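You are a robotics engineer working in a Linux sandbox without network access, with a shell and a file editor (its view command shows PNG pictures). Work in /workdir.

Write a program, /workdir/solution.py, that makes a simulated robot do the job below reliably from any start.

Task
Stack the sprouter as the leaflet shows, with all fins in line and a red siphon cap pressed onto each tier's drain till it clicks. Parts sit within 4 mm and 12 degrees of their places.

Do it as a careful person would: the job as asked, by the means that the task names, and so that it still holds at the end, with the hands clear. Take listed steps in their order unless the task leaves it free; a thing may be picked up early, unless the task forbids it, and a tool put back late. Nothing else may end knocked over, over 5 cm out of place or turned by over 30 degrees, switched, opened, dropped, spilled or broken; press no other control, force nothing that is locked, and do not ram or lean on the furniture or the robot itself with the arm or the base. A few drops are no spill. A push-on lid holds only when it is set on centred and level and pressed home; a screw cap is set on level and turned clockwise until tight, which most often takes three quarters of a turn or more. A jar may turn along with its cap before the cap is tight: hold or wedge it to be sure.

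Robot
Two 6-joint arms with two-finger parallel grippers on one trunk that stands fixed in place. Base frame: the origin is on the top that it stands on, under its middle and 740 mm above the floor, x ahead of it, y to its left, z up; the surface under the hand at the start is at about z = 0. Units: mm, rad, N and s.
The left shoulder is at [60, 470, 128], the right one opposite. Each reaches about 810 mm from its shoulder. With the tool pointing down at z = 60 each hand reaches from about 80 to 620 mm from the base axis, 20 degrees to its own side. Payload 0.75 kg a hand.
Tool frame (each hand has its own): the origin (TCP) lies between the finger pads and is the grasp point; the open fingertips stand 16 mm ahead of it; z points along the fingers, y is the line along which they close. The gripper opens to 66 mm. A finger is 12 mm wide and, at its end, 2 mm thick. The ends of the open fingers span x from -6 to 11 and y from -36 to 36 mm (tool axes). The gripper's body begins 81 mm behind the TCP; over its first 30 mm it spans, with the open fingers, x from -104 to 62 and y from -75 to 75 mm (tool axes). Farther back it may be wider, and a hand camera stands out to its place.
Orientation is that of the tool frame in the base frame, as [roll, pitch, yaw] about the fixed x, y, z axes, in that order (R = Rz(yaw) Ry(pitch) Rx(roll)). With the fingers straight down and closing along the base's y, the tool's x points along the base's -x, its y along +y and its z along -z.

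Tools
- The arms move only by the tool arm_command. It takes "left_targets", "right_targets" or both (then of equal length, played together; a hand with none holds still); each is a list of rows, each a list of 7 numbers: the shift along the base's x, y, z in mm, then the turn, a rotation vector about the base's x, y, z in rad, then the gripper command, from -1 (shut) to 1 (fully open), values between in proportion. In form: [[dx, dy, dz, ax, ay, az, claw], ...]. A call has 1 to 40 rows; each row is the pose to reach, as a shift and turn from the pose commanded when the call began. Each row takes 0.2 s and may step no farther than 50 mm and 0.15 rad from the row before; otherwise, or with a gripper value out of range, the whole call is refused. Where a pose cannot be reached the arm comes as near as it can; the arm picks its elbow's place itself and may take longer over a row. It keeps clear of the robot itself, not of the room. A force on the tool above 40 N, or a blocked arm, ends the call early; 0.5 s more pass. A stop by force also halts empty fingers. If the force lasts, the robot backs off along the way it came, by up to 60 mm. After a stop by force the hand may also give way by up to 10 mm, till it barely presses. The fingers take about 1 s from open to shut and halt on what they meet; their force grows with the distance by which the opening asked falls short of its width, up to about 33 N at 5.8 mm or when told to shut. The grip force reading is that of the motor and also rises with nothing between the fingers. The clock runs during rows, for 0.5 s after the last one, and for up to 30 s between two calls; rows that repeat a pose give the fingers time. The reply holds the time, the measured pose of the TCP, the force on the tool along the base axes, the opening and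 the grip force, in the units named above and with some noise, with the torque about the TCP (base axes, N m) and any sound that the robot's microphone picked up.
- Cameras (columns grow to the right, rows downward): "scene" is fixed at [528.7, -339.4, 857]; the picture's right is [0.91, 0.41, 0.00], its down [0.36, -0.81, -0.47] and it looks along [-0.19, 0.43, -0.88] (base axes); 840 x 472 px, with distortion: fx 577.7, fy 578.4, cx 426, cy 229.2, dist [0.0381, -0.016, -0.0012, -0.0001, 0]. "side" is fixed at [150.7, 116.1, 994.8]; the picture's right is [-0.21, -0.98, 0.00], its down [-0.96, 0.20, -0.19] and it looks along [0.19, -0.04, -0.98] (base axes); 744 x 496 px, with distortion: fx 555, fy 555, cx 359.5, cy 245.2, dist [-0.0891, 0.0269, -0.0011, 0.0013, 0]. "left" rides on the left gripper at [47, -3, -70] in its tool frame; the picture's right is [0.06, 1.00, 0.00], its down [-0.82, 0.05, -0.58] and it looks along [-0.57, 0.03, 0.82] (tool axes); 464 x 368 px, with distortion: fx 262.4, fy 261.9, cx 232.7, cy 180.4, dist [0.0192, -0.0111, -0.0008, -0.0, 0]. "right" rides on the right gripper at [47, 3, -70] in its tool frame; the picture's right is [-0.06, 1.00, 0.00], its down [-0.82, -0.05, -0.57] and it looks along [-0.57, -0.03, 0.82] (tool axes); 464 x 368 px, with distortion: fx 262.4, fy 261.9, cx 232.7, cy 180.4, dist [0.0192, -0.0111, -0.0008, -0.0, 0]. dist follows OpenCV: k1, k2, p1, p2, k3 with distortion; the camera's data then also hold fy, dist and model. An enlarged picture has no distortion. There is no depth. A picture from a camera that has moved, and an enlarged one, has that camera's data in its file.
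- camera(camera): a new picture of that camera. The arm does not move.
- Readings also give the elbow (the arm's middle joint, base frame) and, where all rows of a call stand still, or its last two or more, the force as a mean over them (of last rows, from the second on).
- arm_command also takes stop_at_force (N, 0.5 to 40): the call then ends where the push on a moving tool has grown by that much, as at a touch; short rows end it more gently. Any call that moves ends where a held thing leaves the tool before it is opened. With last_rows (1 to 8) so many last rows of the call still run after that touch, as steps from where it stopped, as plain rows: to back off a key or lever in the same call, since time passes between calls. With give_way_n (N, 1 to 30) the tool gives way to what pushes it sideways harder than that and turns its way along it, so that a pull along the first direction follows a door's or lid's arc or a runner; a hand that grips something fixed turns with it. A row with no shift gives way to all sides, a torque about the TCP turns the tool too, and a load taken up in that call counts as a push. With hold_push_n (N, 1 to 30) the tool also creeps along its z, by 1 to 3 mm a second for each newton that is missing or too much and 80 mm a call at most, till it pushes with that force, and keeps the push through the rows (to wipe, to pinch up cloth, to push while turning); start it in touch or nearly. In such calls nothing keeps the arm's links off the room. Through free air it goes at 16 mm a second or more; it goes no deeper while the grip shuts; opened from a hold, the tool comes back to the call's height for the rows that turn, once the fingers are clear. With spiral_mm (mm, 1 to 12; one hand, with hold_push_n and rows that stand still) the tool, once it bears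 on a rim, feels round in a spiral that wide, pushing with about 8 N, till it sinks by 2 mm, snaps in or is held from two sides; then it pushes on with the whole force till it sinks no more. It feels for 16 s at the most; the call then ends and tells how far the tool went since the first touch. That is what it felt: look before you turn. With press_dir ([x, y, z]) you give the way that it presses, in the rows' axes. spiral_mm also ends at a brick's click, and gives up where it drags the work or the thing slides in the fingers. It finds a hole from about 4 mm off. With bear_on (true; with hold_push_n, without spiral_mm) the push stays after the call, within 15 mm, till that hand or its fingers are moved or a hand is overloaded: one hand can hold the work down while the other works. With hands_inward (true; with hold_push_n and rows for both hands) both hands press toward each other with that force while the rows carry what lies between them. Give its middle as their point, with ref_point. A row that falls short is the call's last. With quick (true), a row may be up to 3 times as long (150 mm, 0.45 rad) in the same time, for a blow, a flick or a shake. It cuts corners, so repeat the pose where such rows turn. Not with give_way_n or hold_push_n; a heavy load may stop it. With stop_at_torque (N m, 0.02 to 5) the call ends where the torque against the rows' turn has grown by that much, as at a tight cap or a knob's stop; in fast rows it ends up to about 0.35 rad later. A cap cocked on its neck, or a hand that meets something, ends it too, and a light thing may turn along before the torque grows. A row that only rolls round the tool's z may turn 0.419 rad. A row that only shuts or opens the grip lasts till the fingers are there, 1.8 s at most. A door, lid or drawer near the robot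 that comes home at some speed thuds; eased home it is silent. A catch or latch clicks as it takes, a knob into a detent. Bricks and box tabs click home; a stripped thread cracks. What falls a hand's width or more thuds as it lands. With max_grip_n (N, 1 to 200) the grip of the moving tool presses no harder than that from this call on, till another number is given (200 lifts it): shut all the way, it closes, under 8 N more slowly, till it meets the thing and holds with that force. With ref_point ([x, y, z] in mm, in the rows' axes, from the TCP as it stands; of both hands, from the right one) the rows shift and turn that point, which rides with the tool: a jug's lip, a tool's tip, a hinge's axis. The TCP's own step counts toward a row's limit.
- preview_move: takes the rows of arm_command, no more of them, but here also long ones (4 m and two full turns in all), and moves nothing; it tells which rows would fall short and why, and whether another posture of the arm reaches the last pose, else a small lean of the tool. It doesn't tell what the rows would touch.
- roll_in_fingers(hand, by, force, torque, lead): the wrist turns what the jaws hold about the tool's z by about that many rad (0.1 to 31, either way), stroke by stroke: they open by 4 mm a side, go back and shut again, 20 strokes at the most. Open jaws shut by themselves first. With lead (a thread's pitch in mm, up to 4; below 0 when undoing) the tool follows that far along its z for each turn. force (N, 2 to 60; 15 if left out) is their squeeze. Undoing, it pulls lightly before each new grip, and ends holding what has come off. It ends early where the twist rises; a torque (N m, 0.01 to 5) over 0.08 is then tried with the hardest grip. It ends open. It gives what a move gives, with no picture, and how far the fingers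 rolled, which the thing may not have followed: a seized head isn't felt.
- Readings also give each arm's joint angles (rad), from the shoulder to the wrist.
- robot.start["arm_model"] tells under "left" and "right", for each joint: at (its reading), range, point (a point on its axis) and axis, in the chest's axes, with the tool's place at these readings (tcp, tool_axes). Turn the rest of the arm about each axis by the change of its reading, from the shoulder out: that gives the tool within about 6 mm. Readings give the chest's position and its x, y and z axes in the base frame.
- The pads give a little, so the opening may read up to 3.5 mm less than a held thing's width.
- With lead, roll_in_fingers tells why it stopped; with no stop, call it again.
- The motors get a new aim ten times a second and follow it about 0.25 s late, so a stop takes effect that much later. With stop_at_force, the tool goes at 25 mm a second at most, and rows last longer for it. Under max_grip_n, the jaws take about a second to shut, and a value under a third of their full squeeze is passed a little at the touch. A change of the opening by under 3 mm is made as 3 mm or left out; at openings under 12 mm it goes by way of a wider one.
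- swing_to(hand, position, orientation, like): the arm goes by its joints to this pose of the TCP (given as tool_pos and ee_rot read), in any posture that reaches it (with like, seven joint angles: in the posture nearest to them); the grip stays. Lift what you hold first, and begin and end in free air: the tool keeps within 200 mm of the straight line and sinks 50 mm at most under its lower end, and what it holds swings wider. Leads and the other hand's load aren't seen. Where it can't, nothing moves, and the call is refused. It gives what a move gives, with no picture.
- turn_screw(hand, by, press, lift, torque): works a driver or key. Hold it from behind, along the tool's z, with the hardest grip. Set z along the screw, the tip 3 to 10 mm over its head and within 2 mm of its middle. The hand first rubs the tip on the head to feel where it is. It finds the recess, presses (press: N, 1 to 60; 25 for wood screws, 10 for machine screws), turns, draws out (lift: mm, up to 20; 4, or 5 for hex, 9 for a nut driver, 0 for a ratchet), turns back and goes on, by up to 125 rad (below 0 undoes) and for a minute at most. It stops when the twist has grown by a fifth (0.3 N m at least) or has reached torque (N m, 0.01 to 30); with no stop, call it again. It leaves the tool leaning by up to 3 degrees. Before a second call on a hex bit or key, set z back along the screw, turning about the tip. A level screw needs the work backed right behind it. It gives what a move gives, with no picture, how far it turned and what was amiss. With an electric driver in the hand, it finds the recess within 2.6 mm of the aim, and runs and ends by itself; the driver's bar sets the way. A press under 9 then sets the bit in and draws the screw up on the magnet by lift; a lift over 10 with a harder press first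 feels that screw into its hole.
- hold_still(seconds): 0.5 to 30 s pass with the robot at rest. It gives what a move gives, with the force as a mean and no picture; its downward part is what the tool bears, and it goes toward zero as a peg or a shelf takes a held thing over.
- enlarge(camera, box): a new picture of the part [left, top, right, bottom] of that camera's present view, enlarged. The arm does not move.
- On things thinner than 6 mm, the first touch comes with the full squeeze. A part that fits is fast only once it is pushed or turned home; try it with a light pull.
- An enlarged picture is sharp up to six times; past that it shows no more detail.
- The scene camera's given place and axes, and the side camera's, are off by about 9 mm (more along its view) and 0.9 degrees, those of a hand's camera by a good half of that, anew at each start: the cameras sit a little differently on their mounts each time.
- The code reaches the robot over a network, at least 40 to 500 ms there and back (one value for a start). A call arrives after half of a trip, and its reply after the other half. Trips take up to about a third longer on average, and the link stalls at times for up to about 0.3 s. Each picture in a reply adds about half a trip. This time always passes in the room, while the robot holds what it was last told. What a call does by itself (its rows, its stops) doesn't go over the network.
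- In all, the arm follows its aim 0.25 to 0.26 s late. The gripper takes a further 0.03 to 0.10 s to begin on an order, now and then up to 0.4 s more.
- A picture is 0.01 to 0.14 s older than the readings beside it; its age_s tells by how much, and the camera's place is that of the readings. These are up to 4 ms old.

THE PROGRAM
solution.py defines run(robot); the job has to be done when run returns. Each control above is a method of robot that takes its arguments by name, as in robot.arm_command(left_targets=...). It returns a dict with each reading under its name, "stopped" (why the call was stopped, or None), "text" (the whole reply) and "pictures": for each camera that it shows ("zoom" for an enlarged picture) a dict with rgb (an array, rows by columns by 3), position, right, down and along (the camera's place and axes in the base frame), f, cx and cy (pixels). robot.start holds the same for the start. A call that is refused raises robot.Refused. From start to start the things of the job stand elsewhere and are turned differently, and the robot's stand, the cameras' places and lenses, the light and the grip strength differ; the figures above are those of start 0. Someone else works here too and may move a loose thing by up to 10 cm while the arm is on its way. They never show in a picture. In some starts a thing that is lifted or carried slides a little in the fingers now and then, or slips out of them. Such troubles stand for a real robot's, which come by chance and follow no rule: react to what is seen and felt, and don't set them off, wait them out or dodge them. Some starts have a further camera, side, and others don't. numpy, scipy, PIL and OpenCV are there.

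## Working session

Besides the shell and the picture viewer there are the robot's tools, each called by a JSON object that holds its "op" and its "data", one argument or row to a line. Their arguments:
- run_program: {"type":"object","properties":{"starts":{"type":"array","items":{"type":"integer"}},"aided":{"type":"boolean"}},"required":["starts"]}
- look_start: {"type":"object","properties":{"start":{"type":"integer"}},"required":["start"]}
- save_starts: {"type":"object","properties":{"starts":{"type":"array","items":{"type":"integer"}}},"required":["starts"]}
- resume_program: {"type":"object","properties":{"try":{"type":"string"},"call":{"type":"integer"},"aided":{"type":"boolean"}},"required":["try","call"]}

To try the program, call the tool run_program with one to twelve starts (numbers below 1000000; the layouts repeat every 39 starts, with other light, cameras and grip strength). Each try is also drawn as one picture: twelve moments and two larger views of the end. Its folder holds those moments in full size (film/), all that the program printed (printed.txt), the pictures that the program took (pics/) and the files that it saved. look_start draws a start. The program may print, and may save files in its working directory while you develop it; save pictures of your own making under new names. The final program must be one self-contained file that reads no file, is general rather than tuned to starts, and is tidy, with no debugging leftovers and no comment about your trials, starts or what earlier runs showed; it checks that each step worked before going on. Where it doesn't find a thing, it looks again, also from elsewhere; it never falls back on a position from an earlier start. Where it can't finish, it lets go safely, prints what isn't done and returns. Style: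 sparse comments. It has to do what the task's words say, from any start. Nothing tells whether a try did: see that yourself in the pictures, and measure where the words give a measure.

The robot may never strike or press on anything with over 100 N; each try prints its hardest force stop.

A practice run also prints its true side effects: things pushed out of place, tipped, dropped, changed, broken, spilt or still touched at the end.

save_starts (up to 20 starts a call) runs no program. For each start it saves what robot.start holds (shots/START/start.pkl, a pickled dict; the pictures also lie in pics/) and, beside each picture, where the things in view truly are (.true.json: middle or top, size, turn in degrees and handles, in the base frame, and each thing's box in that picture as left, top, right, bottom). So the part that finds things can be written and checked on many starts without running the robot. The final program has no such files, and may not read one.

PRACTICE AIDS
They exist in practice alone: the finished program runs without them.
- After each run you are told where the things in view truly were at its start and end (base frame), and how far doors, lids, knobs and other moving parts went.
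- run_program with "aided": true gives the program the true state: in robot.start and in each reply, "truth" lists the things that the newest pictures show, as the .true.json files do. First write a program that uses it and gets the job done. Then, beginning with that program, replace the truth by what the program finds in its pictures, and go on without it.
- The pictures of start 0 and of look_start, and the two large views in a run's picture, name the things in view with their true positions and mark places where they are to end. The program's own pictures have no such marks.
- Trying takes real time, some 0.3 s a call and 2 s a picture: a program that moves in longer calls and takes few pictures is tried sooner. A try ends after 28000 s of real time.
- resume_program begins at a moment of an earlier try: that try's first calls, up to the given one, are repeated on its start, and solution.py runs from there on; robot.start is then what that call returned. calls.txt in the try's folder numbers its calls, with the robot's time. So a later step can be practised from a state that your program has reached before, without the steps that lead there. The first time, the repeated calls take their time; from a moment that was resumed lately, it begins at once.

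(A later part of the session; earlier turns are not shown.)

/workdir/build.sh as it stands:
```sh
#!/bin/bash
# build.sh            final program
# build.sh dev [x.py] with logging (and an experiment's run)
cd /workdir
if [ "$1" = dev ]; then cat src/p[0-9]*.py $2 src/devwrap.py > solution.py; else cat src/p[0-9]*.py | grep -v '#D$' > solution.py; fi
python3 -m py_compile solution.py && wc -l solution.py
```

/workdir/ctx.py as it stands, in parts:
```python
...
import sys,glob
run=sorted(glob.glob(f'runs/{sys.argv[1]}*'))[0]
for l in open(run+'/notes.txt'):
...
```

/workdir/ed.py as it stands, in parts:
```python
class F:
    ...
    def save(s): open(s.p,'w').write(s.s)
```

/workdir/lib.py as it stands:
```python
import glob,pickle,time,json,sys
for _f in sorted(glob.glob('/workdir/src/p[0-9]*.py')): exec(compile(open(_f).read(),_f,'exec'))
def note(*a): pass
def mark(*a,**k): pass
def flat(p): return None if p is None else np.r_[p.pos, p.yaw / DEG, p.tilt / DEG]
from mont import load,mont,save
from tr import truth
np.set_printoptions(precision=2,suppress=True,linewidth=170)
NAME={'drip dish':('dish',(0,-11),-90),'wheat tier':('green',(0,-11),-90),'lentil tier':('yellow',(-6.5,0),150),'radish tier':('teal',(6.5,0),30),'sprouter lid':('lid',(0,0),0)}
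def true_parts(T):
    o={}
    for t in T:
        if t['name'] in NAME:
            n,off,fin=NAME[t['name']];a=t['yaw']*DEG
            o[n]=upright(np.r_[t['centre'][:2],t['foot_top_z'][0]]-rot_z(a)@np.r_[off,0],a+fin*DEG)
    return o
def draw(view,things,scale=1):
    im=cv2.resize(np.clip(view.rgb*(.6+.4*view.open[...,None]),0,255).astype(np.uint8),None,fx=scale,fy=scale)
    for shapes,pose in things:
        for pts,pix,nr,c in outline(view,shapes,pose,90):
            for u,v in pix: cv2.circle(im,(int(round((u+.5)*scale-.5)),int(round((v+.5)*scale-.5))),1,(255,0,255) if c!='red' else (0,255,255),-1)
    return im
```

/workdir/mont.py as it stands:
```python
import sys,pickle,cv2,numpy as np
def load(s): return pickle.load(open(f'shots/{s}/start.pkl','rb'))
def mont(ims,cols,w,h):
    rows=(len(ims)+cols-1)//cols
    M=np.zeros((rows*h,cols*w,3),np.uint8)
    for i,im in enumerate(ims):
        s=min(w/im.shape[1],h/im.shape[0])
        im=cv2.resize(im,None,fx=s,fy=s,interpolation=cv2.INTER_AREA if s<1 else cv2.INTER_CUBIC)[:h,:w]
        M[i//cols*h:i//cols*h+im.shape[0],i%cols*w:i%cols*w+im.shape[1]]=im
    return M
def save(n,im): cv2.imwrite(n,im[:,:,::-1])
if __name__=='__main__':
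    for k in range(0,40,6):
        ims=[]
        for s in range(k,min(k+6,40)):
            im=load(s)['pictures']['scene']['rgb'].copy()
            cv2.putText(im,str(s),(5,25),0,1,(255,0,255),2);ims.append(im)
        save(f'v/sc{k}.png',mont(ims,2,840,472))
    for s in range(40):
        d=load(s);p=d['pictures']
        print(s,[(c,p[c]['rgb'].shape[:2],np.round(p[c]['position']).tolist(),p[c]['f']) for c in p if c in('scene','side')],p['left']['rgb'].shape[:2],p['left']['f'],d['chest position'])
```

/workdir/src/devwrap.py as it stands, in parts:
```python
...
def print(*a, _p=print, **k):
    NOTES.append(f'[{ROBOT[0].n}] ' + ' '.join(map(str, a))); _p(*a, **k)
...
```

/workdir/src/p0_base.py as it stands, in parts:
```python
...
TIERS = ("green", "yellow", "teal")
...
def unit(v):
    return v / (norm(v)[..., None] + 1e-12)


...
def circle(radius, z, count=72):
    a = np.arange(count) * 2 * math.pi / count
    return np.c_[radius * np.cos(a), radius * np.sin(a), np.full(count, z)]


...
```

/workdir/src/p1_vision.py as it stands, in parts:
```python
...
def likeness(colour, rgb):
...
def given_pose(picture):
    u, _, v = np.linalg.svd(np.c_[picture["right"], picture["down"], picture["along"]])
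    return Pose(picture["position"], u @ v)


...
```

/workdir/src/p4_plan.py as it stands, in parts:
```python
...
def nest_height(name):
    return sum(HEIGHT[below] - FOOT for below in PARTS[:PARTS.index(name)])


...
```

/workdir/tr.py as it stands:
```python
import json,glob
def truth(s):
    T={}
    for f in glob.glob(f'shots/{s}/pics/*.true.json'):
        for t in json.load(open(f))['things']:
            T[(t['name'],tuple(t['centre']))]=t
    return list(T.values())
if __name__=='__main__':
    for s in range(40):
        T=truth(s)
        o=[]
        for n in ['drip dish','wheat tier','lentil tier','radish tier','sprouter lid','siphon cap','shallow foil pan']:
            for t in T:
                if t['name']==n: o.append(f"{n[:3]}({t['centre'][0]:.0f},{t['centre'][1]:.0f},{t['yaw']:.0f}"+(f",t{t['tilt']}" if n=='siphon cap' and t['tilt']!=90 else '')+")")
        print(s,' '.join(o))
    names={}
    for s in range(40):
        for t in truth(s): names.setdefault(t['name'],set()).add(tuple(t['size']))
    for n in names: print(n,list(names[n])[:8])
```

{"op": "run_program", "data": {
  "starts": [200,201,202,203,204,205,206,207,208,209],
  "aided": false
}}

```text
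start 200: the program ran to its end; ended at 1048 s after 626 calls; force stops 0; side effects: none; picture: runs/029_start200/film.png
truly, at the start (base frame, mm): drip dish middle [290.0, 109.0, 20.0], turned -97.0 degrees; wheat tier middle [205.0, -66.0, 21.0], turned -91.0 degrees; lentil tier middle [475.0, 194.0, 21.0], turned -40.0 degrees; radish tier middle [218.0, 322.0, 21.0], turned -169.0 degrees; sprouter lid middle [456.0, 14.0, 17.0], turned -91.0 degrees; siphon cap middle [330.0, -7.0, 9.0], turned 65.0 degrees; siphon cap middle [524.0, -113.0, 9.0], turned 62.0 degrees; siphon cap middle [441.0, 321.0, 9.0], turned -85.0 degrees; pineapple cube middle [319.0, -255.0, 25.0], turned -89.0 degrees; apple wedge middle [253.0, -252.0, 18.0], turned -68.0 degrees; carrot stub middle [382.0, -254.0, 19.0], turned -89.0 degrees; cucumber round middle [445.0, -252.0, 24.0], turned -69.0 degrees; sprouter leaflet middle [669.0, 100.0, 133.0], turned -90.0 degrees; pineapple cube middle [318.0, -326.0, 25.0], turned -66.0 degrees; apple wedge middle [253.0, -326.0, 18.0], turned -108.0 degrees; carrot stub middle [381.0, -325.0, 19.0], turned -111.0 degrees
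truly, at the end (base frame, mm): drip dish middle [291.0, 109.0, 20.0], turned -97.0 degrees; wheat tier middle [291.0, 109.0, 54.0], turned -98.0 degrees; lentil tier middle [295.0, 106.0, 89.0], turned 22.0 degrees; radish tier middle [297.0, 112.0, 124.0], turned 141.0 degrees; sprouter lid middle [301.0, 109.0, 155.0], turned -95.0 degrees; siphon cap middle [283.0, 84.0, 123.0], turned -23.0 degrees; apple wedge middle [256.0, -397.0, 18.0], turned -109.0 degrees; pineapple cube middle [316.0, -395.0, 25.0], turned -105.0 degrees; apple wedge middle [253.0, -326.0, 18.0], turned -108.0 degrees; pineapple cube middle [318.0, -326.0, 25.0], turned -66.0 degrees; carrot stub middle [382.0, -395.0, 19.0], turned -70.0 degrees; week box middle [324.0, -650.0, 30.0], turned -90.0 degrees; carrot stub middle [381.0, -325.0, 19.0], turned -111.0 degrees; cucumber round middle [445.0, -397.0, 24.0], turned -70.0 degrees; shallow foil pan middle [382.0, -325.0, 11.0], turned -90.0 degrees; apple wedge middle [253.0, -252.0, 18.0], turned -68.0 degrees
The green tier's cap clicked home.
The yellow tier's cap clicked home.
The teal tier's cap clicked home.
The sprouter is stacked.

start 201: the program ran to its end; ended at 1012 s after 599 calls; force stops 0; side effects: none; picture: runs/029_start201/film.png
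truly, at the start (base frame, mm): drip dish middle [295.0, 124.0, 20.0], turned -93.0 degrees; wheat tier middle [278.0, -54.0, 21.0], turned -97.0 degrees; lentil tier middle [475.0, 194.0, 21.0], turned -40.0 degrees; radish tier middle [200.0, 337.0, 21.0], turned -114.0 degrees; sprouter lid middle [474.0, -3.0, 17.0], turned -107.0 degrees; siphon cap middle [459.0, -121.0, 9.0], turned -34.0 degrees; siphon cap middle [532.0, -138.0, 9.0], turned 62.0 degrees; siphon cap middle [425.0, 374.0, 9.0], turned -170.0 degrees; pineapple cube middle [319.0, -255.0, 25.0], turned -89.0 degrees; carrot stub middle [381.0, -254.0, 19.0], turned -89.0 degrees; cucumber round middle [445.0, -252.0, 24.0], turned -69.0 degrees; apple wedge middle [253.0, -252.0, 18.0], turned -68.0 degrees; pineapple cube middle [318.0, -326.0, 25.0], turned -66.0 degrees; carrot stub middle [381.0, -325.0, 19.0], turned -111.0 degrees; shallow foil pan middle [382.0, -325.0, 11.0], turned -90.0 degrees; cucumber round middle [446.0, -324.0, 24.0], turned -103.0 degrees
truly, at the end (base frame, mm): drip dish middle [295.0, 124.0, 20.0], turned -93.0 degrees; wheat tier middle [296.0, 125.0, 54.0], turned -93.0 degrees; lentil tier middle [301.0, 120.0, 89.0], turned 28.0 degrees; radish tier middle [300.0, 126.0, 124.0], turned 151.0 degrees; sprouter lid middle [306.0, 122.0, 155.0], turned -142.0 degrees; apple wedge middle [255.0, -397.0, 18.0], turned -109.0 degrees; pineapple cube middle [316.0, -395.0, 25.0], turned -105.0 degrees; apple wedge middle [253.0, -326.0, 18.0], turned -108.0 degrees; pineapple cube middle [318.0, -326.0, 25.0], turned -66.0 degrees; carrot stub middle [382.0, -395.0, 19.0], turned -70.0 degrees; week box middle [324.0, -650.0, 30.0], turned -90.0 degrees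; carrot stub middle [381.0, -325.0, 19.0], turned -111.0 degrees; cucumber round middle [445.0, -397.0, 24.0], turned -70.0 degrees; shallow foil pan middle [382.0, -325.0, 11.0], turned -90.0 degrees; apple wedge middle [253.0, -252.0, 18.0], turned -68.0 degrees; pineapple cube middle [319.0, -255.0, 25.0], turned -89.0 degrees
The green tier's cap clicked home.
The yellow tier's cap clicked home.
The teal tier's cap clicked home.
The sprouter is stacked.

start 202: the program ran to its end; ended at 1265 s after 634 calls; force stops 0; side effects: none; picture: runs/029_start202/film.png
truly, at the start (base frame, mm): drip dish middle [273.0, 138.0, 20.0], turned -71.0 degrees; wheat tier middle [185.0, -91.0, 21.0], turned -66.0 degrees; lentil tier middle [475.0, 194.0, 21.0], turned -40.0 degrees; radish tier middle [288.0, 427.0, 21.0], turned 3.0 degrees; sprouter lid middle [480.0, 7.0, 17.0], turned -94.0 degrees; siphon cap middle [382.0, -101.0, 9.0], turned 132.0 degrees; siphon cap middle [429.0, -98.0, 9.0], turned 133.0 degrees; siphon cap middle [429.0, 390.0, 9.0], turned -172.0 degrees; pineapple cube middle [319.0, -255.0, 25.0], turned -89.0 degrees; carrot stub middle [382.0, -254.0, 19.0], turned -89.0 degrees; cucumber round middle [445.0, -252.0, 24.0], turned -69.0 degrees; apple wedge middle [253.0, -252.0, 18.0], turned -68.0 degrees; kale floret middle [510.0, -252.0, 23.0], turned -85.0 degrees; pineapple cube middle [318.0, -326.0, 25.0], turned -66.0 degrees; carrot stub middle [381.0, -325.0, 19.0], turned -111.0 degrees; shallow foil pan middle [382.0, -325.0, 11.0], turned -90.0 degrees
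truly, at the end (base frame, mm): drip dish middle [273.0, 138.0, 20.0], turned -71.0 degrees; wheat tier middle [272.0, 138.0, 54.0], turned -72.0 degrees; lentil tier middle [279.0, 137.0, 89.0], turned 47.0 degrees; radish tier middle [277.0, 142.0, 124.0], turned 168.0 degrees; sprouter lid middle [284.0, 141.0, 155.0], turned -117.0 degrees; siphon cap middle [277.0, 110.0, 123.0], turned 9.0 degrees; apple wedge middle [256.0, -397.0, 18.0], turned -109.0 degrees; pineapple cube middle [316.0, -395.0, 25.0], turned -105.0 degrees; apple wedge middle [253.0, -326.0, 18.0], turned -108.0 degrees; pineapple cube middle [318.0, -326.0, 25.0], turned -66.0 degrees; carrot stub middle [382.0, -395.0, 19.0], turned -70.0 degrees; week box middle [324.0, -650.0, 30.0], turned -90.0 degrees; carrot stub middle [381.0, -325.0, 19.0], turned -111.0 degrees; cucumber round middle [445.0, -397.0, 24.0], turned -70.0 degrees; shallow foil pan middle [382.0, -325.0, 11.0], turned -90.0 degrees; apple wedge middle [253.0, -252.0, 18.0], turned -68.0 degrees
The green tier's cap clicked home.
The yellow tier's cap clicked home.
The teal tier's cap clicked home.
The sprouter is stacked.

start 203: the program ran to its end; ended at 1010 s after 659 calls; force stops 0; side effects: none; picture: runs/029_start203/film.png
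truly, at the start (base frame, mm): drip dish middle [304.0, 100.0, 20.0], turned -90.0 degrees; wheat tier middle [158.0, -80.0, 21.0], turned -138.0 degrees; lentil tier middle [463.0, 275.0, 21.0], turned -49.0 degrees; radish tier middle [264.0, 305.0, 21.0], turned -23.0 degrees; sprouter lid middle [423.0, -66.0, 17.0], turned -96.0 degrees; siphon cap middle [536.0, -101.0, 9.0], turned 102.0 degrees; siphon cap middle [597.0, -161.0, 9.0], turned 77.0 degrees; siphon cap middle [393.0, 454.0, 9.0], turned -92.0 degrees; pineapple cube middle [319.0, -255.0, 25.0], turned -89.0 degrees; carrot stub middle [381.0, -254.0, 19.0], turned -89.0 degrees; apple wedge middle [253.0, -252.0, 18.0], turned -68.0 degrees; cucumber round middle [445.0, -252.0, 24.0], turned -69.0 degrees; pineapple cube middle [318.0, -326.0, 25.0], turned -66.0 degrees; carrot stub middle [381.0, -325.0, 19.0], turned -111.0 degrees; kale floret middle [510.0, -253.0, 23.0], turned -85.0 degrees; shallow foil pan middle [382.0, -325.0, 11.0], turned -90.0 degrees
truly, at the end (base frame, mm): drip dish middle [303.0, 101.0, 20.0], turned -90.0 degrees; wheat tier middle [302.0, 101.0, 54.0], turned -89.0 degrees; lentil tier middle [308.0, 97.0, 89.0], turned 29.0 degrees; radish tier middle [308.0, 103.0, 124.0], turned 149.0 degrees; sprouter lid middle [314.0, 100.0, 155.0], turned -46.0 degrees; apple wedge middle [255.0, -397.0, 18.0], turned -109.0 degrees; pineapple cube middle [316.0, -395.0, 25.0], turned -105.0 degrees; apple wedge middle [253.0, -326.0, 18.0], turned -108.0 degrees; pineapple cube middle [318.0, -326.0, 25.0], turned -66.0 degrees; carrot stub middle [382.0, -395.0, 19.0], turned -70.0 degrees; week box middle [324.0, -650.0, 30.0], turned -90.0 degrees;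 carrot stub middle [381.0, -325.0, 19.0], turned -111.0 degrees; cucumber round middle [445.0, -397.0, 24.0], turned -70.0 degrees; shallow foil pan middle [382.0, -325.0, 11.0], turned -90.0 degrees; pineapple cube middle [319.0, -255.0, 25.0], turned -89.0 degrees; apple wedge middle [253.0, -252.0, 18.0], turned -68.0 degrees
The green tier's cap clicked home.
The yellow tier's cap clicked home.
The teal tier's cap clicked home.
The sprouter is stacked.

start 204: the program ran to its end; ended at 1022 s after 674 calls; force stops 0; side effects: none; picture: runs/029_start204/film.png
truly, at the start (base frame, mm): drip dish middle [279.0, 112.0, 20.0], turned -73.0 degrees; wheat tier middle [281.0, -84.0, 21.0], turned -62.0 degrees; lentil tier middle [475.0, 194.0, 21.0], turned -40.0 degrees; radish tier middle [302.0, 402.0, 21.0], turned 20.0 degrees; sprouter lid middle [477.0, -8.0, 17.0], turned -98.0 degrees; siphon cap middle [420.0, -146.0, 9.0], turned -96.0 degrees; siphon cap middle [471.0, -142.0, 9.0], turned 128.0 degrees; siphon cap middle [494.0, 346.0, 9.0], turned -9.0 degrees; pineapple cube middle [319.0, -255.0, 25.0], turned -89.0 degrees; apple wedge middle [253.0, -252.0, 18.0], turned -68.0 degrees; carrot stub middle [382.0, -254.0, 19.0], turned -89.0 degrees; cucumber round middle [445.0, -252.0, 24.0], turned -69.0 degrees; pineapple cube middle [318.0, -326.0, 25.0], turned -66.0 degrees; apple wedge middle [253.0, -326.0, 18.0], turned -108.0 degrees; sprouter leaflet middle [669.0, 100.0, 133.0], turned -90.0 degrees; carrot stub middle [381.0, -325.0, 19.0], turned -111.0 degrees
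truly, at the end (base frame, mm): drip dish middle [277.0, 115.0, 20.0], turned -71.0 degrees; wheat tier middle [276.0, 115.0, 54.0], turned -70.0 degrees; lentil tier middle [281.0, 114.0, 89.0], turned 48.0 degrees; radish tier middle [280.0, 120.0, 124.0], turned 167.0 degrees; sprouter lid middle [288.0, 118.0, 155.0], turned -119.0 degrees; apple wedge middle [256.0, -397.0, 18.0], turned -109.0 degrees; pineapple cube middle [316.0, -395.0, 25.0], turned -105.0 degrees; apple wedge middle [253.0, -326.0, 18.0], turned -108.0 degrees; pineapple cube middle [318.0, -326.0, 25.0], turned -66.0 degrees; carrot stub middle [382.0, -395.0, 19.0], turned -70.0 degrees; week box middle [324.0, -650.0, 30.0], turned -90.0 degrees; carrot stub middle [381.0, -325.0, 19.0], turned -111.0 degrees; cucumber round middle [445.0, -397.0, 24.0], turned -70.0 degrees; shallow foil pan middle [382.0, -325.0, 11.0], turned -90.0 degrees; apple wedge middle [253.0, -252.0, 18.0], turned -68.0 degrees; pineapple cube middle [319.0, -255.0, 25.0], turned -89.0 degrees
The green tier's cap clicked home.
The yellow tier's cap clicked home.
Trying again: the cap 2 has moved.
The teal tier's cap clicked home.
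The sprouter is stacked.

start 205: the program ran to its end; ended at 1111 s after 679 calls; force stops 0; side effects: none; picture: runs/029_start205/film.png
truly, at the start (base frame, mm): drip dish middle [268.0, 112.0, 20.0], turned -128.0 degrees; wheat tier middle [222.0, -92.0, 21.0], turned 75.0 degrees; lentil tier middle [475.0, 194.0, 21.0], turned -40.0 degrees; radish tier middle [228.0, 328.0, 21.0], turned 99.0 degrees; sprouter lid middle [457.0, -30.0, 17.0], turned -88.0 degrees; siphon cap middle [537.0, -133.0, 9.0], turned 12.0 degrees; siphon cap middle [405.0, -125.0, 9.0], turned -93.0 degrees; siphon cap middle [483.0, 325.0, 9.0], turned 17.0 degrees; pineapple cube middle [319.0, -255.0, 25.0], turned -89.0 degrees; carrot stub middle [382.0, -254.0, 19.0], turned -89.0 degrees; cucumber round middle [445.0, -252.0, 24.0], turned -69.0 degrees; apple wedge middle [253.0, -252.0, 18.0], turned -68.0 degrees; kale floret middle [510.0, -252.0, 23.0], turned -85.0 degrees; carrot stub middle [381.0, -325.0, 19.0], turned -111.0 degrees; pineapple cube middle [318.0, -326.0, 25.0], turned -66.0 degrees; shallow foil pan middle [382.0, -325.0, 11.0], turned -90.0 degrees
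truly, at the end (base frame, mm): drip dish middle [268.0, 113.0, 20.0], turned -129.0 degrees; wheat tier middle [267.0, 115.0, 54.0], turned -129.0 degrees; lentil tier middle [270.0, 108.0, 89.0], turned -8.0 degrees; radish tier middle [276.0, 114.0, 124.0], turned 112.0 degrees; sprouter lid middle [278.0, 107.0, 155.0], turned -83.0 degrees; apple wedge middle [256.0, -397.0, 18.0], turned -109.0 degrees; pineapple cube middle [316.0, -395.0, 25.0], turned -105.0 degrees; apple wedge middle [253.0, -326.0, 18.0], turned -108.0 degrees; pineapple cube middle [318.0, -326.0, 25.0], turned -66.0 degrees; carrot stub middle [382.0, -395.0, 19.0], turned -70.0 degrees; week box middle [324.0, -650.0, 30.0], turned -90.0 degrees; carrot stub middle [381.0, -325.0, 19.0], turned -111.0 degrees; cucumber round middle [445.0, -397.0, 24.0], turned -70.0 degrees; shallow foil pan middle [382.0, -325.0, 11.0], turned -90.0 degrees; apple wedge middle [253.0, -252.0, 18.0], turned -68.0 degrees; pineapple cube middle [319.0, -255.0, 25.0], turned -89.0 degrees
The green tier's cap clicked home.
The yellow tier's cap clicked home.
The teal tier's cap clicked home.
The sprouter is stacked.

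start 206: the program ran to its end; ended at 1115 s after 687 calls; force stops 0; side effects: none; picture: runs/029_start206/film.png
truly, at the start (base frame, mm): drip dish middle [268.0, 114.0, 20.0], turned -84.0 degrees; wheat tier middle [145.0, -48.0, 21.0], turned -86.0 degrees; lentil tier middle [460.0, 248.0, 21.0], turned -38.0 degrees; radish tier middle [229.0, 291.0, 21.0], turned -94.0 degrees; sprouter lid middle [468.0, 47.0, 17.0], turned -78.0 degrees; siphon cap middle [329.0, -109.0, 13.0], turned 57.0 degrees; siphon cap middle [497.0, -67.0, 9.0], turned -6.0 degrees; siphon cap middle [349.0, 473.0, 9.0], turned 57.0 degrees; pineapple cube middle [319.0, -205.0, 25.0], turned -89.0 degrees; carrot stub middle [382.0, -204.0, 19.0], turned -89.0 degrees; cucumber round middle [445.0, -202.0, 24.0], turned -69.0 degrees; apple wedge middle [253.0, -202.0, 18.0], turned -68.0 degrees; kale floret middle [510.0, -202.0, 23.0], turned -85.0 degrees; carrot stub middle [381.0, -275.0, 19.0], turned -111.0 degrees; pineapple cube middle [318.0, -276.0, 25.0], turned -66.0 degrees; shallow foil pan middle [382.0, -275.0, 11.0], turned -90.0 degrees
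truly, at the end (base frame, mm): drip dish middle [268.0, 115.0, 20.0], turned -86.0 degrees; wheat tier middle [267.0, 114.0, 54.0], turned -82.0 degrees; lentil tier middle [274.0, 112.0, 89.0], turned 38.0 degrees; radish tier middle [274.0, 119.0, 124.0], turned 156.0 degrees; sprouter lid middle [281.0, 115.0, 155.0], turned -84.0 degrees; week box middle [324.0, -600.0, 30.0], turned -90.0 degrees; apple wedge middle [256.0, -347.0, 18.0], turned -109.0 degrees; pineapple cube middle [316.0, -345.0, 25.0], turned -105.0 degrees; carrot stub middle [382.0, -345.0, 19.0], turned -70.0 degrees; apple wedge middle [253.0, -276.0, 18.0], turned -108.0 degrees; pineapple cube middle [318.0, -276.0, 25.0], turned -66.0 degrees; cucumber round middle [445.0, -347.0, 24.0], turned -70.0 degrees; carrot stub middle [381.0, -275.0, 19.0], turned -111.0 degrees; shallow foil pan middle [382.0, -275.0, 11.0], turned -90.0 degrees; apple wedge middle [253.0, -202.0, 18.0], turned -68.0 degrees; pineapple cube middle [319.0, -205.0, 25.0], turned -89.0 degrees
The green tier's cap clicked home.
The yellow tier's cap clicked home.
The teal tier's cap clicked home.
The sprouter is stacked.

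start 207: the program ran to its end; ended at 1071 s after 643 calls; force stops 0; side effects: none; picture: runs/029_start207/film.png
truly, at the start (base frame, mm): drip dish middle [286.0, 86.0, 20.0], turned -103.0 degrees; wheat tier middle [244.0, -89.0, 21.0], turned -100.0 degrees; lentil tier middle [475.0, 194.0, 21.0], turned -40.0 degrees; radish tier middle [221.0, 334.0, 21.0], turned -133.0 degrees; sprouter lid middle [461.0, -25.0, 17.0], turned -92.0 degrees; siphon cap middle [578.0, -159.0, 9.0], turned 28.0 degrees; siphon cap middle [468.0, -154.0, 9.0], turned 44.0 degrees; siphon cap middle [343.0, 273.0, 9.0], turned -171.0 degrees; pineapple cube middle [319.0, -255.0, 25.0], turned -89.0 degrees; carrot stub middle [381.0, -254.0, 19.0], turned -89.0 degrees; apple wedge middle [253.0, -252.0, 18.0], turned -68.0 degrees; cucumber round middle [445.0, -252.0, 24.0], turned -69.0 degrees; pineapple cube middle [318.0, -326.0, 25.0], turned -66.0 degrees; carrot stub middle [381.0, -325.0, 19.0], turned -111.0 degrees; apple wedge middle [253.0, -326.0, 18.0], turned -108.0 degrees; shallow foil pan middle [382.0, -325.0, 11.0], turned -90.0 degrees
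truly, at the end (base frame, mm): drip dish middle [285.0, 85.0, 20.0], turned -103.0 degrees; wheat tier middle [284.0, 86.0, 54.0], turned -100.0 degrees; lentil tier middle [289.0, 81.0, 89.0], turned 19.0 degrees; radish tier middle [291.0, 87.0, 124.0], turned 137.0 degrees; sprouter lid middle [296.0, 82.0, 155.0], turned -105.0 degrees; apple wedge middle [255.0, -397.0, 18.0], turned -109.0 degrees; pineapple cube middle [316.0, -395.0, 25.0], turned -105.0 degrees; carrot stub middle [382.0, -395.0, 19.0], turned -70.0 degrees; pineapple cube middle [318.0, -326.0, 25.0], turned -66.0 degrees; apple wedge middle [253.0, -326.0, 18.0], turned -108.0 degrees; week box middle [324.0, -650.0, 30.0], turned -90.0 degrees; carrot stub middle [381.0, -325.0, 19.0], turned -111.0 degrees; cucumber round middle [445.0, -397.0, 24.0], turned -70.0 degrees; shallow foil pan middle [382.0, -325.0, 11.0], turned -90.0 degrees; pineapple cube middle [319.0, -255.0, 25.0], turned -89.0 degrees; apple wedge middle [253.0, -252.0, 18.0], turned -68.0 degrees
The green tier's cap clicked home.
The yellow tier's cap clicked home.
The teal tier's cap clicked home.
The sprouter is stacked.

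start 208: the program ran to its end; ended at 1092 s after 716 calls; force stops 0; side effects: none; picture: runs/029_start208/film.png
truly, at the start (base frame, mm): drip dish middle [273.0, 130.0, 20.0], turned -77.0 degrees; wheat tier middle [262.0, -46.0, 21.0], turned 105.0 degrees; lentil tier middle [475.0, 244.0, 21.0], turned -40.0 degrees; radish tier middle [211.0, 330.0, 21.0], turned 151.0 degrees; sprouter lid middle [454.0, 33.0, 17.0], turned -85.0 degrees; siphon cap middle [540.0, -92.0, 9.0], turned -58.0 degrees; siphon cap middle [486.0, -72.0, 9.0], turned 67.0 degrees; siphon cap middle [375.0, 406.0, 9.0], turned 71.0 degrees; pineapple cube middle [319.0, -205.0, 25.0], turned -89.0 degrees; carrot stub middle [382.0, -204.0, 19.0], turned -89.0 degrees; apple wedge middle [253.0, -202.0, 18.0], turned -68.0 degrees; cucumber round middle [445.0, -202.0, 24.0], turned -69.0 degrees; pineapple cube middle [318.0, -276.0, 25.0], turned -66.0 degrees; carrot stub middle [381.0, -275.0, 19.0], turned -111.0 degrees; kale floret middle [510.0, -202.0, 23.0], turned -85.0 degrees; shallow foil pan middle [382.0, -275.0, 11.0], turned -90.0 degrees
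truly, at the end (base frame, mm): drip dish middle [273.0, 130.0, 20.0], turned -77.0 degrees; wheat tier middle [272.0, 130.0, 54.0], turned -74.0 degrees; lentil tier middle [277.0, 128.0, 89.0], turned 43.0 degrees; radish tier middle [275.0, 134.0, 124.0], turned 165.0 degrees; sprouter lid middle [283.0, 132.0, 155.0], turned -121.0 degrees; apple wedge middle [256.0, -347.0, 18.0], turned -109.0 degrees; week box middle [324.0, -600.0, 30.0], turned -90.0 degrees; pineapple cube middle [316.0, -345.0, 25.0], turned -105.0 degrees; carrot stub middle [382.0, -345.0, 19.0], turned -70.0 degrees; apple wedge middle [253.0, -276.0, 18.0], turned -108.0 degrees; pineapple cube middle [318.0, -276.0, 25.0], turned -66.0 degrees; cucumber round middle [445.0, -347.0, 24.0], turned -70.0 degrees; carrot stub middle [381.0, -275.0, 19.0], turned -111.0 degrees; shallow foil pan middle [382.0, -275.0, 11.0], turned -90.0 degrees; apple wedge middle [253.0, -202.0, 18.0], turned -68.0 degrees; pineapple cube middle [319.0, -205.0, 25.0], turned -89.0 degrees
The green tier's cap clicked home.
The yellow tier's cap clicked home.
The teal tier's cap clicked home.
The sprouter is stacked.

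start 209: the program ran to its end; ended at 994 s after 664 calls; force stops 0; side effects: none; picture: runs/029_start209/film.png
truly, at the start (base frame, mm): drip dish middle [264.0, 94.0, 20.0], turned -92.0 degrees; wheat tier middle [290.0, -87.0, 21.0], turned 132.0 degrees; lentil tier middle [475.0, 194.0, 21.0], turned -40.0 degrees; radish tier middle [173.0, 279.0, 21.0], turned -120.0 degrees; sprouter lid middle [488.0, 13.0, 17.0], turned -86.0 degrees; siphon cap middle [471.0, -111.0, 9.0], turned 58.0 degrees; siphon cap middle [593.0, -154.0, 9.0], turned 133.0 degrees; siphon cap middle [406.0, 413.0, 9.0], turned -26.0 degrees; pineapple cube middle [319.0, -255.0, 25.0], turned -89.0 degrees; carrot stub middle [382.0, -254.0, 19.0], turned -89.0 degrees; apple wedge middle [253.0, -252.0, 18.0], turned -68.0 degrees; cucumber round middle [445.0, -252.0, 24.0], turned -69.0 degrees; kale floret middle [510.0, -252.0, 23.0], turned -85.0 degrees; pineapple cube middle [318.0, -326.0, 25.0], turned -66.0 degrees; carrot stub middle [381.0, -325.0, 19.0], turned -111.0 degrees; shallow foil pan middle [382.0, -325.0, 11.0], turned -90.0 degrees
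truly, at the end (base frame, mm): drip dish middle [264.0, 94.0, 20.0], turned -92.0 degrees; wheat tier middle [264.0, 95.0, 54.0], turned -91.0 degrees; lentil tier middle [269.0, 91.0, 89.0], turned 29.0 degrees; radish tier middle [269.0, 96.0, 124.0], turned 151.0 degrees; sprouter lid middle [275.0, 94.0, 155.0], turned -90.0 degrees; siphon cap middle [260.0, 66.0, 123.0], turned -92.0 degrees; apple wedge middle [256.0, -397.0, 18.0], turned -109.0 degrees; pineapple cube middle [316.0, -395.0, 25.0], turned -105.0 degrees; apple wedge middle [253.0, -326.0, 18.0], turned -108.0 degrees; pineapple cube middle [318.0, -326.0, 25.0], turned -66.0 degrees; carrot stub middle [382.0, -395.0, 19.0], turned -70.0 degrees; week box middle [324.0, -650.0, 30.0], turned -90.0 degrees; carrot stub middle [381.0, -325.0, 19.0], turned -111.0 degrees; cucumber round middle [445.0, -397.0, 24.0], turned -70.0 degrees; shallow foil pan middle [382.0, -325.0, 11.0], turned -90.0 degrees; apple wedge middle [253.0, -252.0, 18.0], turned -68.0 degrees
The green tier's cap clicked home.
Trying again: something is in the way of the right hand.
The yellow tier's cap clicked home.
The teal tier's cap clicked home.
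The sprouter is stacked.
```

```bash
cd /workdir && cat > chk.py <<'E'
# chk.py < lines "start  x y yaw (dish)  x y yaw ... (lid)"
import sys,numpy as np
OFF=[(0,-11),(0,-11),(-6.5,0),(6.5,0),(0,0)];D=[0,0,120,240,0]
for l in sys.stdin:
    v=l.split()
    if not v: continue
    a=np.array(v[1:],float).reshape(5,3);P=[]
    for (x,y,t),o in zip(a,OFF):
        c,s=np.cos(np.radians(t)),np.sin(np.radians(t));P.append([x-(c*o[0]-s*o[1]),y-(s*o[0]+c*o[1])])
    P=np.array(P);tw=[(a[k,2]-a[0,2]-D[k]+p/2)%p-p/2 for k,p in zip(range(1,5),(360,360,360,45))]
    print(v[0],'off dish',np.hypot(*(P[1:]-P[0]).T).round(1),'off below',np.hypot(*np.diff(P,axis=0).T).round(1),'twist',np.round(tw))
E
python3 chk.py <<'E'
200 291 109 -97 291 109 -98 295 106 22 297 112 141 301 109 -95
201 295 124 -93 296 125 -93 301 120 28 300 126 151 306 122 -142
202 273 138 -71 272 138 -72 279 137 47 277 142 168 284 141 -117
203 303 101 -90 302 101 -89 308 97 29 308 103 149 314 100 -46
204 277 115 -71 276 115 -70 281 114 48 280 120 167 288 118 -119
205 268 113 -129 267 115 -129 270 108 -8 276 114 112 278 107 -83
206 268 115 -86 267 114 -82 274 112 38 274 119 156 281 115 -84
207 285 85 -103 284 86 -100 289 81 19 291 87 137 296 82 -105
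208 273 130 -77 272 130 -74 277 128 43 275 134 165 283 132 -121
209 264 94 -92 264 95 -91 269 91 29 269 96 151 275 94 -90
E
ls runs/029_start209 runs/029_start209/film; head -5 runs/029_start209/calls.txt; python3 -c "
from PIL import Image; print(Image.open('runs/029_start209/film.png').size)"
```

```text
200 off dish [0.2 1.2 0.3 1.6] off below [0.2 1.3 1.2 1.5] twist [-1. -1. -2.  2.]
201 off dish [1.4 0.8 0.6 1.4] off below [1.4 1.4 1.1 0.9] twist [ 0.  1.  4. -4.]
202 off dish [1.  0.2 0.9 0.8] off below [1.  1.  1.1 0.7] twist [-1. -2. -1. -1.]
203 off dish [1.  0.9 1.4 1. ] off below [1.  1.2 0.5 0.6] twist [ 1. -1. -1. -1.]
204 off dish [1.1 2.1 1.1 0.8] off below [1.1 1.  1.  1.8] twist [ 1. -1. -2. -3.]
205 off dish [2.2 1.  2.7 1.7] off below [2.2 1.3 2.2 1.1] twist [0. 1. 1. 1.]
206 off dish [1.1 0.3 1.1 2.2] off below [1.1 1.3 0.9 1.7] twist [4. 4. 2. 2.]
207 off dish [1.8 0.8 0.1 0.6] off below [1.8 1.  0.8 0.6] twist [ 3.  2.  0. -2.]
208 off dish [1.3 2.  2.4 0.9] off below [1.3 1.  0.5 1.8] twist [3. 0. 2. 1.]
209 off dish [1.2 0.6 0.8 0.4] off below [1.2 0.7 1.3 1.2] twist [1. 1. 3. 2.]
runs/029_start209:
calls.txt
film
film.png
pics
printed.txt
solution.py

runs/029_start209/film:
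00_0s.png
01_52s.png
02_105s.png
03_199s.png
04_288s.png
05_405s.png
06_509s.png
07_606s.png
08_698s.png
09_780s.png
10_887s.png
11_994s.png
1 4.0 s arm_command
2 8.3 s arm_command
3 9.1 s arm_command
4 9.2 s camera
5 9.4 s camera
(1280, 1000)
```

View /workdir/runs/029_start209/film.png

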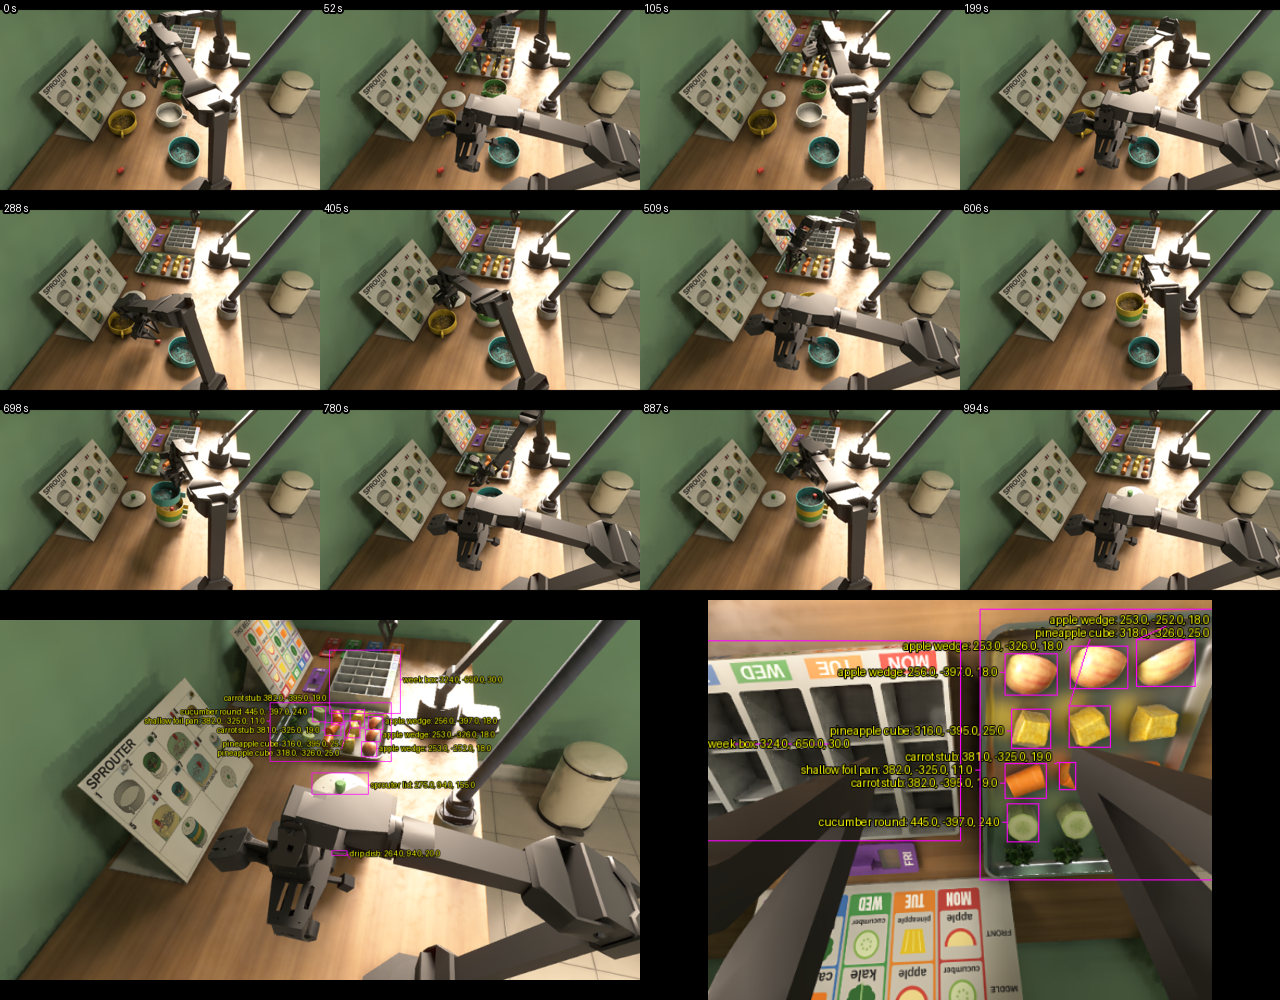

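```bash
cd /workdir && ls runs/029_start209/pics | wc -l; ls runs/029_start209/pics | head -8; ls runs/029_start209/pics | tail -8; cat runs/029_start209/pics/$(ls runs/029_start209/pics | grep json | tail -1) | head -30 | tr -d '\n '
```

```text
370
000_left.json
000_left.png
000_right.json
000_right.png
000_scene.json
000_scene.png
000_side.json
000_side.png
694_left.json
694_left.png
695_zoom.json
695_zoom.png
697_left.json
697_left.png
698_zoom.json
698_zoom.png
{"position":[101.3,32.5,339.4],"right":[-0.3738,0.9268,0.0364],"down":[0.6861,0.2499,0.6832],"along":[0.624,0.2803,-0.7293],"f":423.4,"cx":246.6,"cy":236.1,"age_s":0.028}
```

```bash
cd /workdir && cat > capv.py <<'E'
# capv.py run-prefix: for each tier, the last top view with a red cap inside that colour; plus the last picture
import sys,glob
from lib import *
ims=[]
for d in sorted(glob.glob(f'runs/{sys.argv[1]}*')):
    fs=sorted(glob.glob(d+'/pics/*_zoom.png'),key=lambda f:int(f.split('/')[-1].split('_')[0]));got={}
    for f in fs:
        j=json.load(open(f[:-3]+'json'));im=cv2.imread(f)[...,::-1];s=cv2.resize(im,(116,93)).astype(np.float32)
        z=j['position'][2]
        for c in TIERS:
            red=(likeness('red',s)>.6)[20:75,25:90].sum();col=(likeness(c,s)>.5)[15:80,20:95].mean()
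            if 15<red<200 and col>.15 and -j['along'][2]>.86 and 200<z-nest_height(c)<320 and col>=max((likeness(o,s)>.5)[15:80,20:95].mean() for o in TIERS): got[c]=(im.copy(),f)
    for im,f in [got.get(c,(np.zeros((374,464,3),np.uint8),'none')) for c in TIERS]+[(cv2.imread(fs[-1])[...,::-1].copy(),fs[-1])]:
        cv2.putText(im,d[-3:]+' '+f.split('/')[-1][:4],(5,34),0,1.1,(255,0,255),3);ims.append(im)
save('v/a.png',mont(ims,8,232,187))
E
python3 capv.py 029
```

```text
(no output)
```

View /workdir/v/a.png

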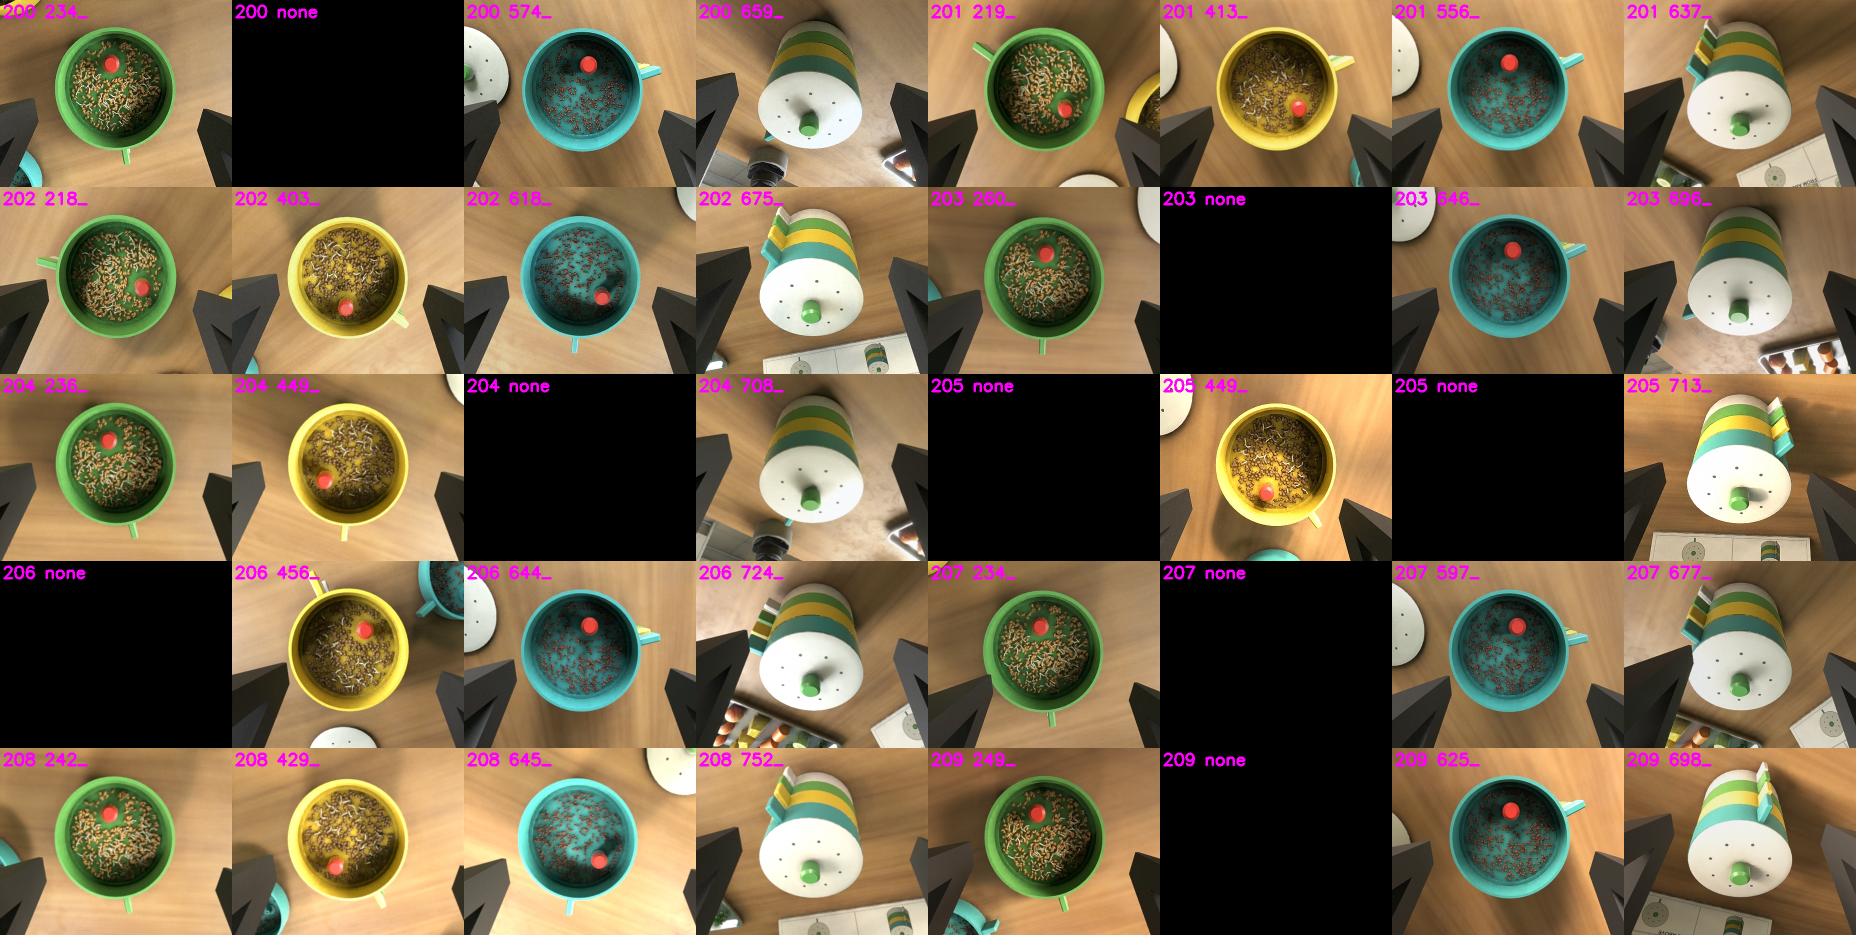

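```bash
cd /workdir && cat > capv.py <<'E'
# capv.py run-prefix: for each tier, the last top view of it on the stack; plus the last picture
import sys,glob
from lib import *
ims=[]
for d in sorted(glob.glob(f'runs/{sys.argv[1]}*')):
    fs=sorted(glob.glob(d+'/pics/*_zoom.png'),key=lambda f:int(f.split('/')[-1].split('_')[0]));got={}
    for f in fs:
        j=json.load(open(f[:-3]+'json'));im=cv2.imread(f)[...,::-1];s=cv2.resize(im,(116,93)).astype(np.float32)
        pos=np.array(j['position']);w=given_pose(j).rot@unit(np.array([(232-j['cx'])/j['f'],(187-j['cy'])/j['f'],1]))
        for c in TIERS:
            r=(nest_height(c)+25-pos[2])/w[2];ring=s[(46+28*circle(1,0)[:,1]).astype(int),(58+28*circle(1,0)[:,0]).astype(int)]
            if 170<r<275 and -w[2]>.85 and 85<187*r/j['f']<125 and likeness('lit '+c,ring).mean()>.4 and likeness(c,ring).mean()>=max(likeness(o,ring).mean() for o in TIERS): got[c]=(im.copy(),f)
    for im,f in [got.get(c,(np.zeros((374,464,3),np.uint8),'none')) for c in TIERS]+[(cv2.imread(fs[-1])[...,::-1].copy(),fs[-1])]:
        cv2.putText(im,d[-3:]+' '+f.split('/')[-1][:4],(5,34),0,1.1,(255,0,255),3);ims.append(im)
save('v/a.png',mont(ims,8,174,140))
E
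python3 capv.py 029
```

```text
(no output)
```

View /workdir/v/a.png

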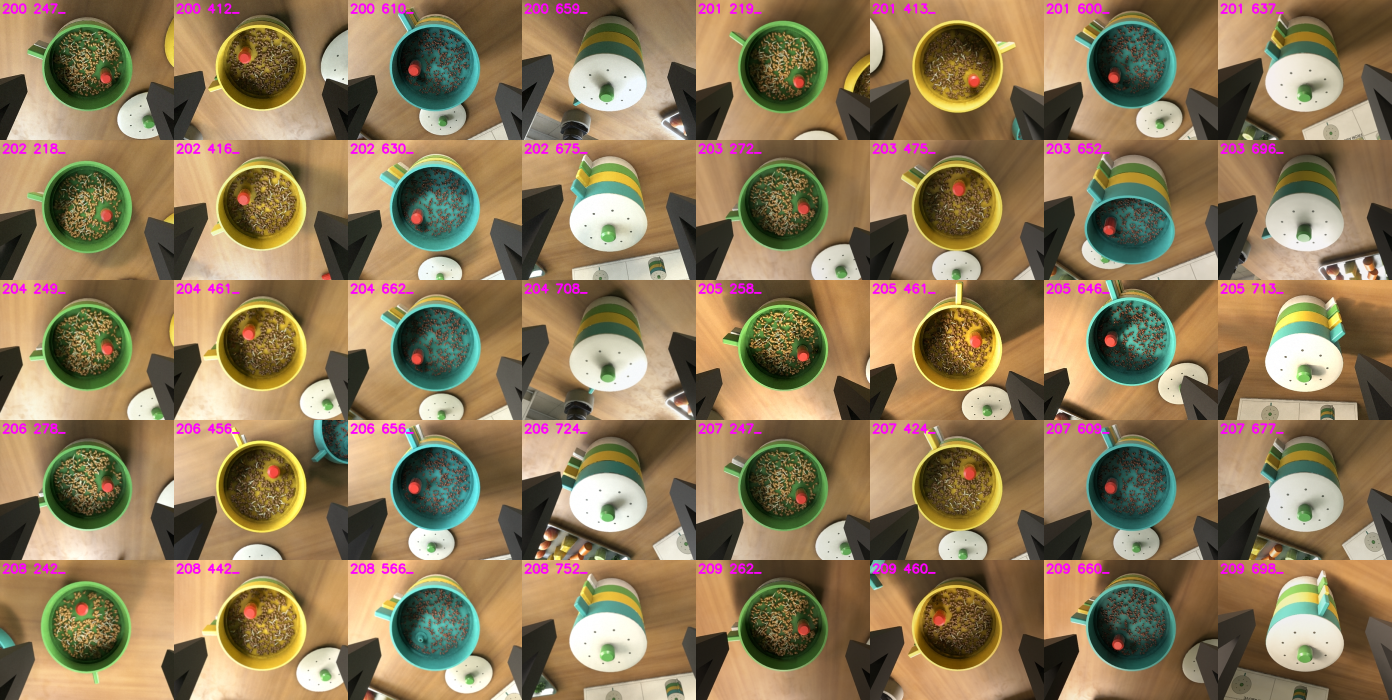

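```bash
cd /workdir && ./build.sh dev
```

```text
1953 solution.py
```

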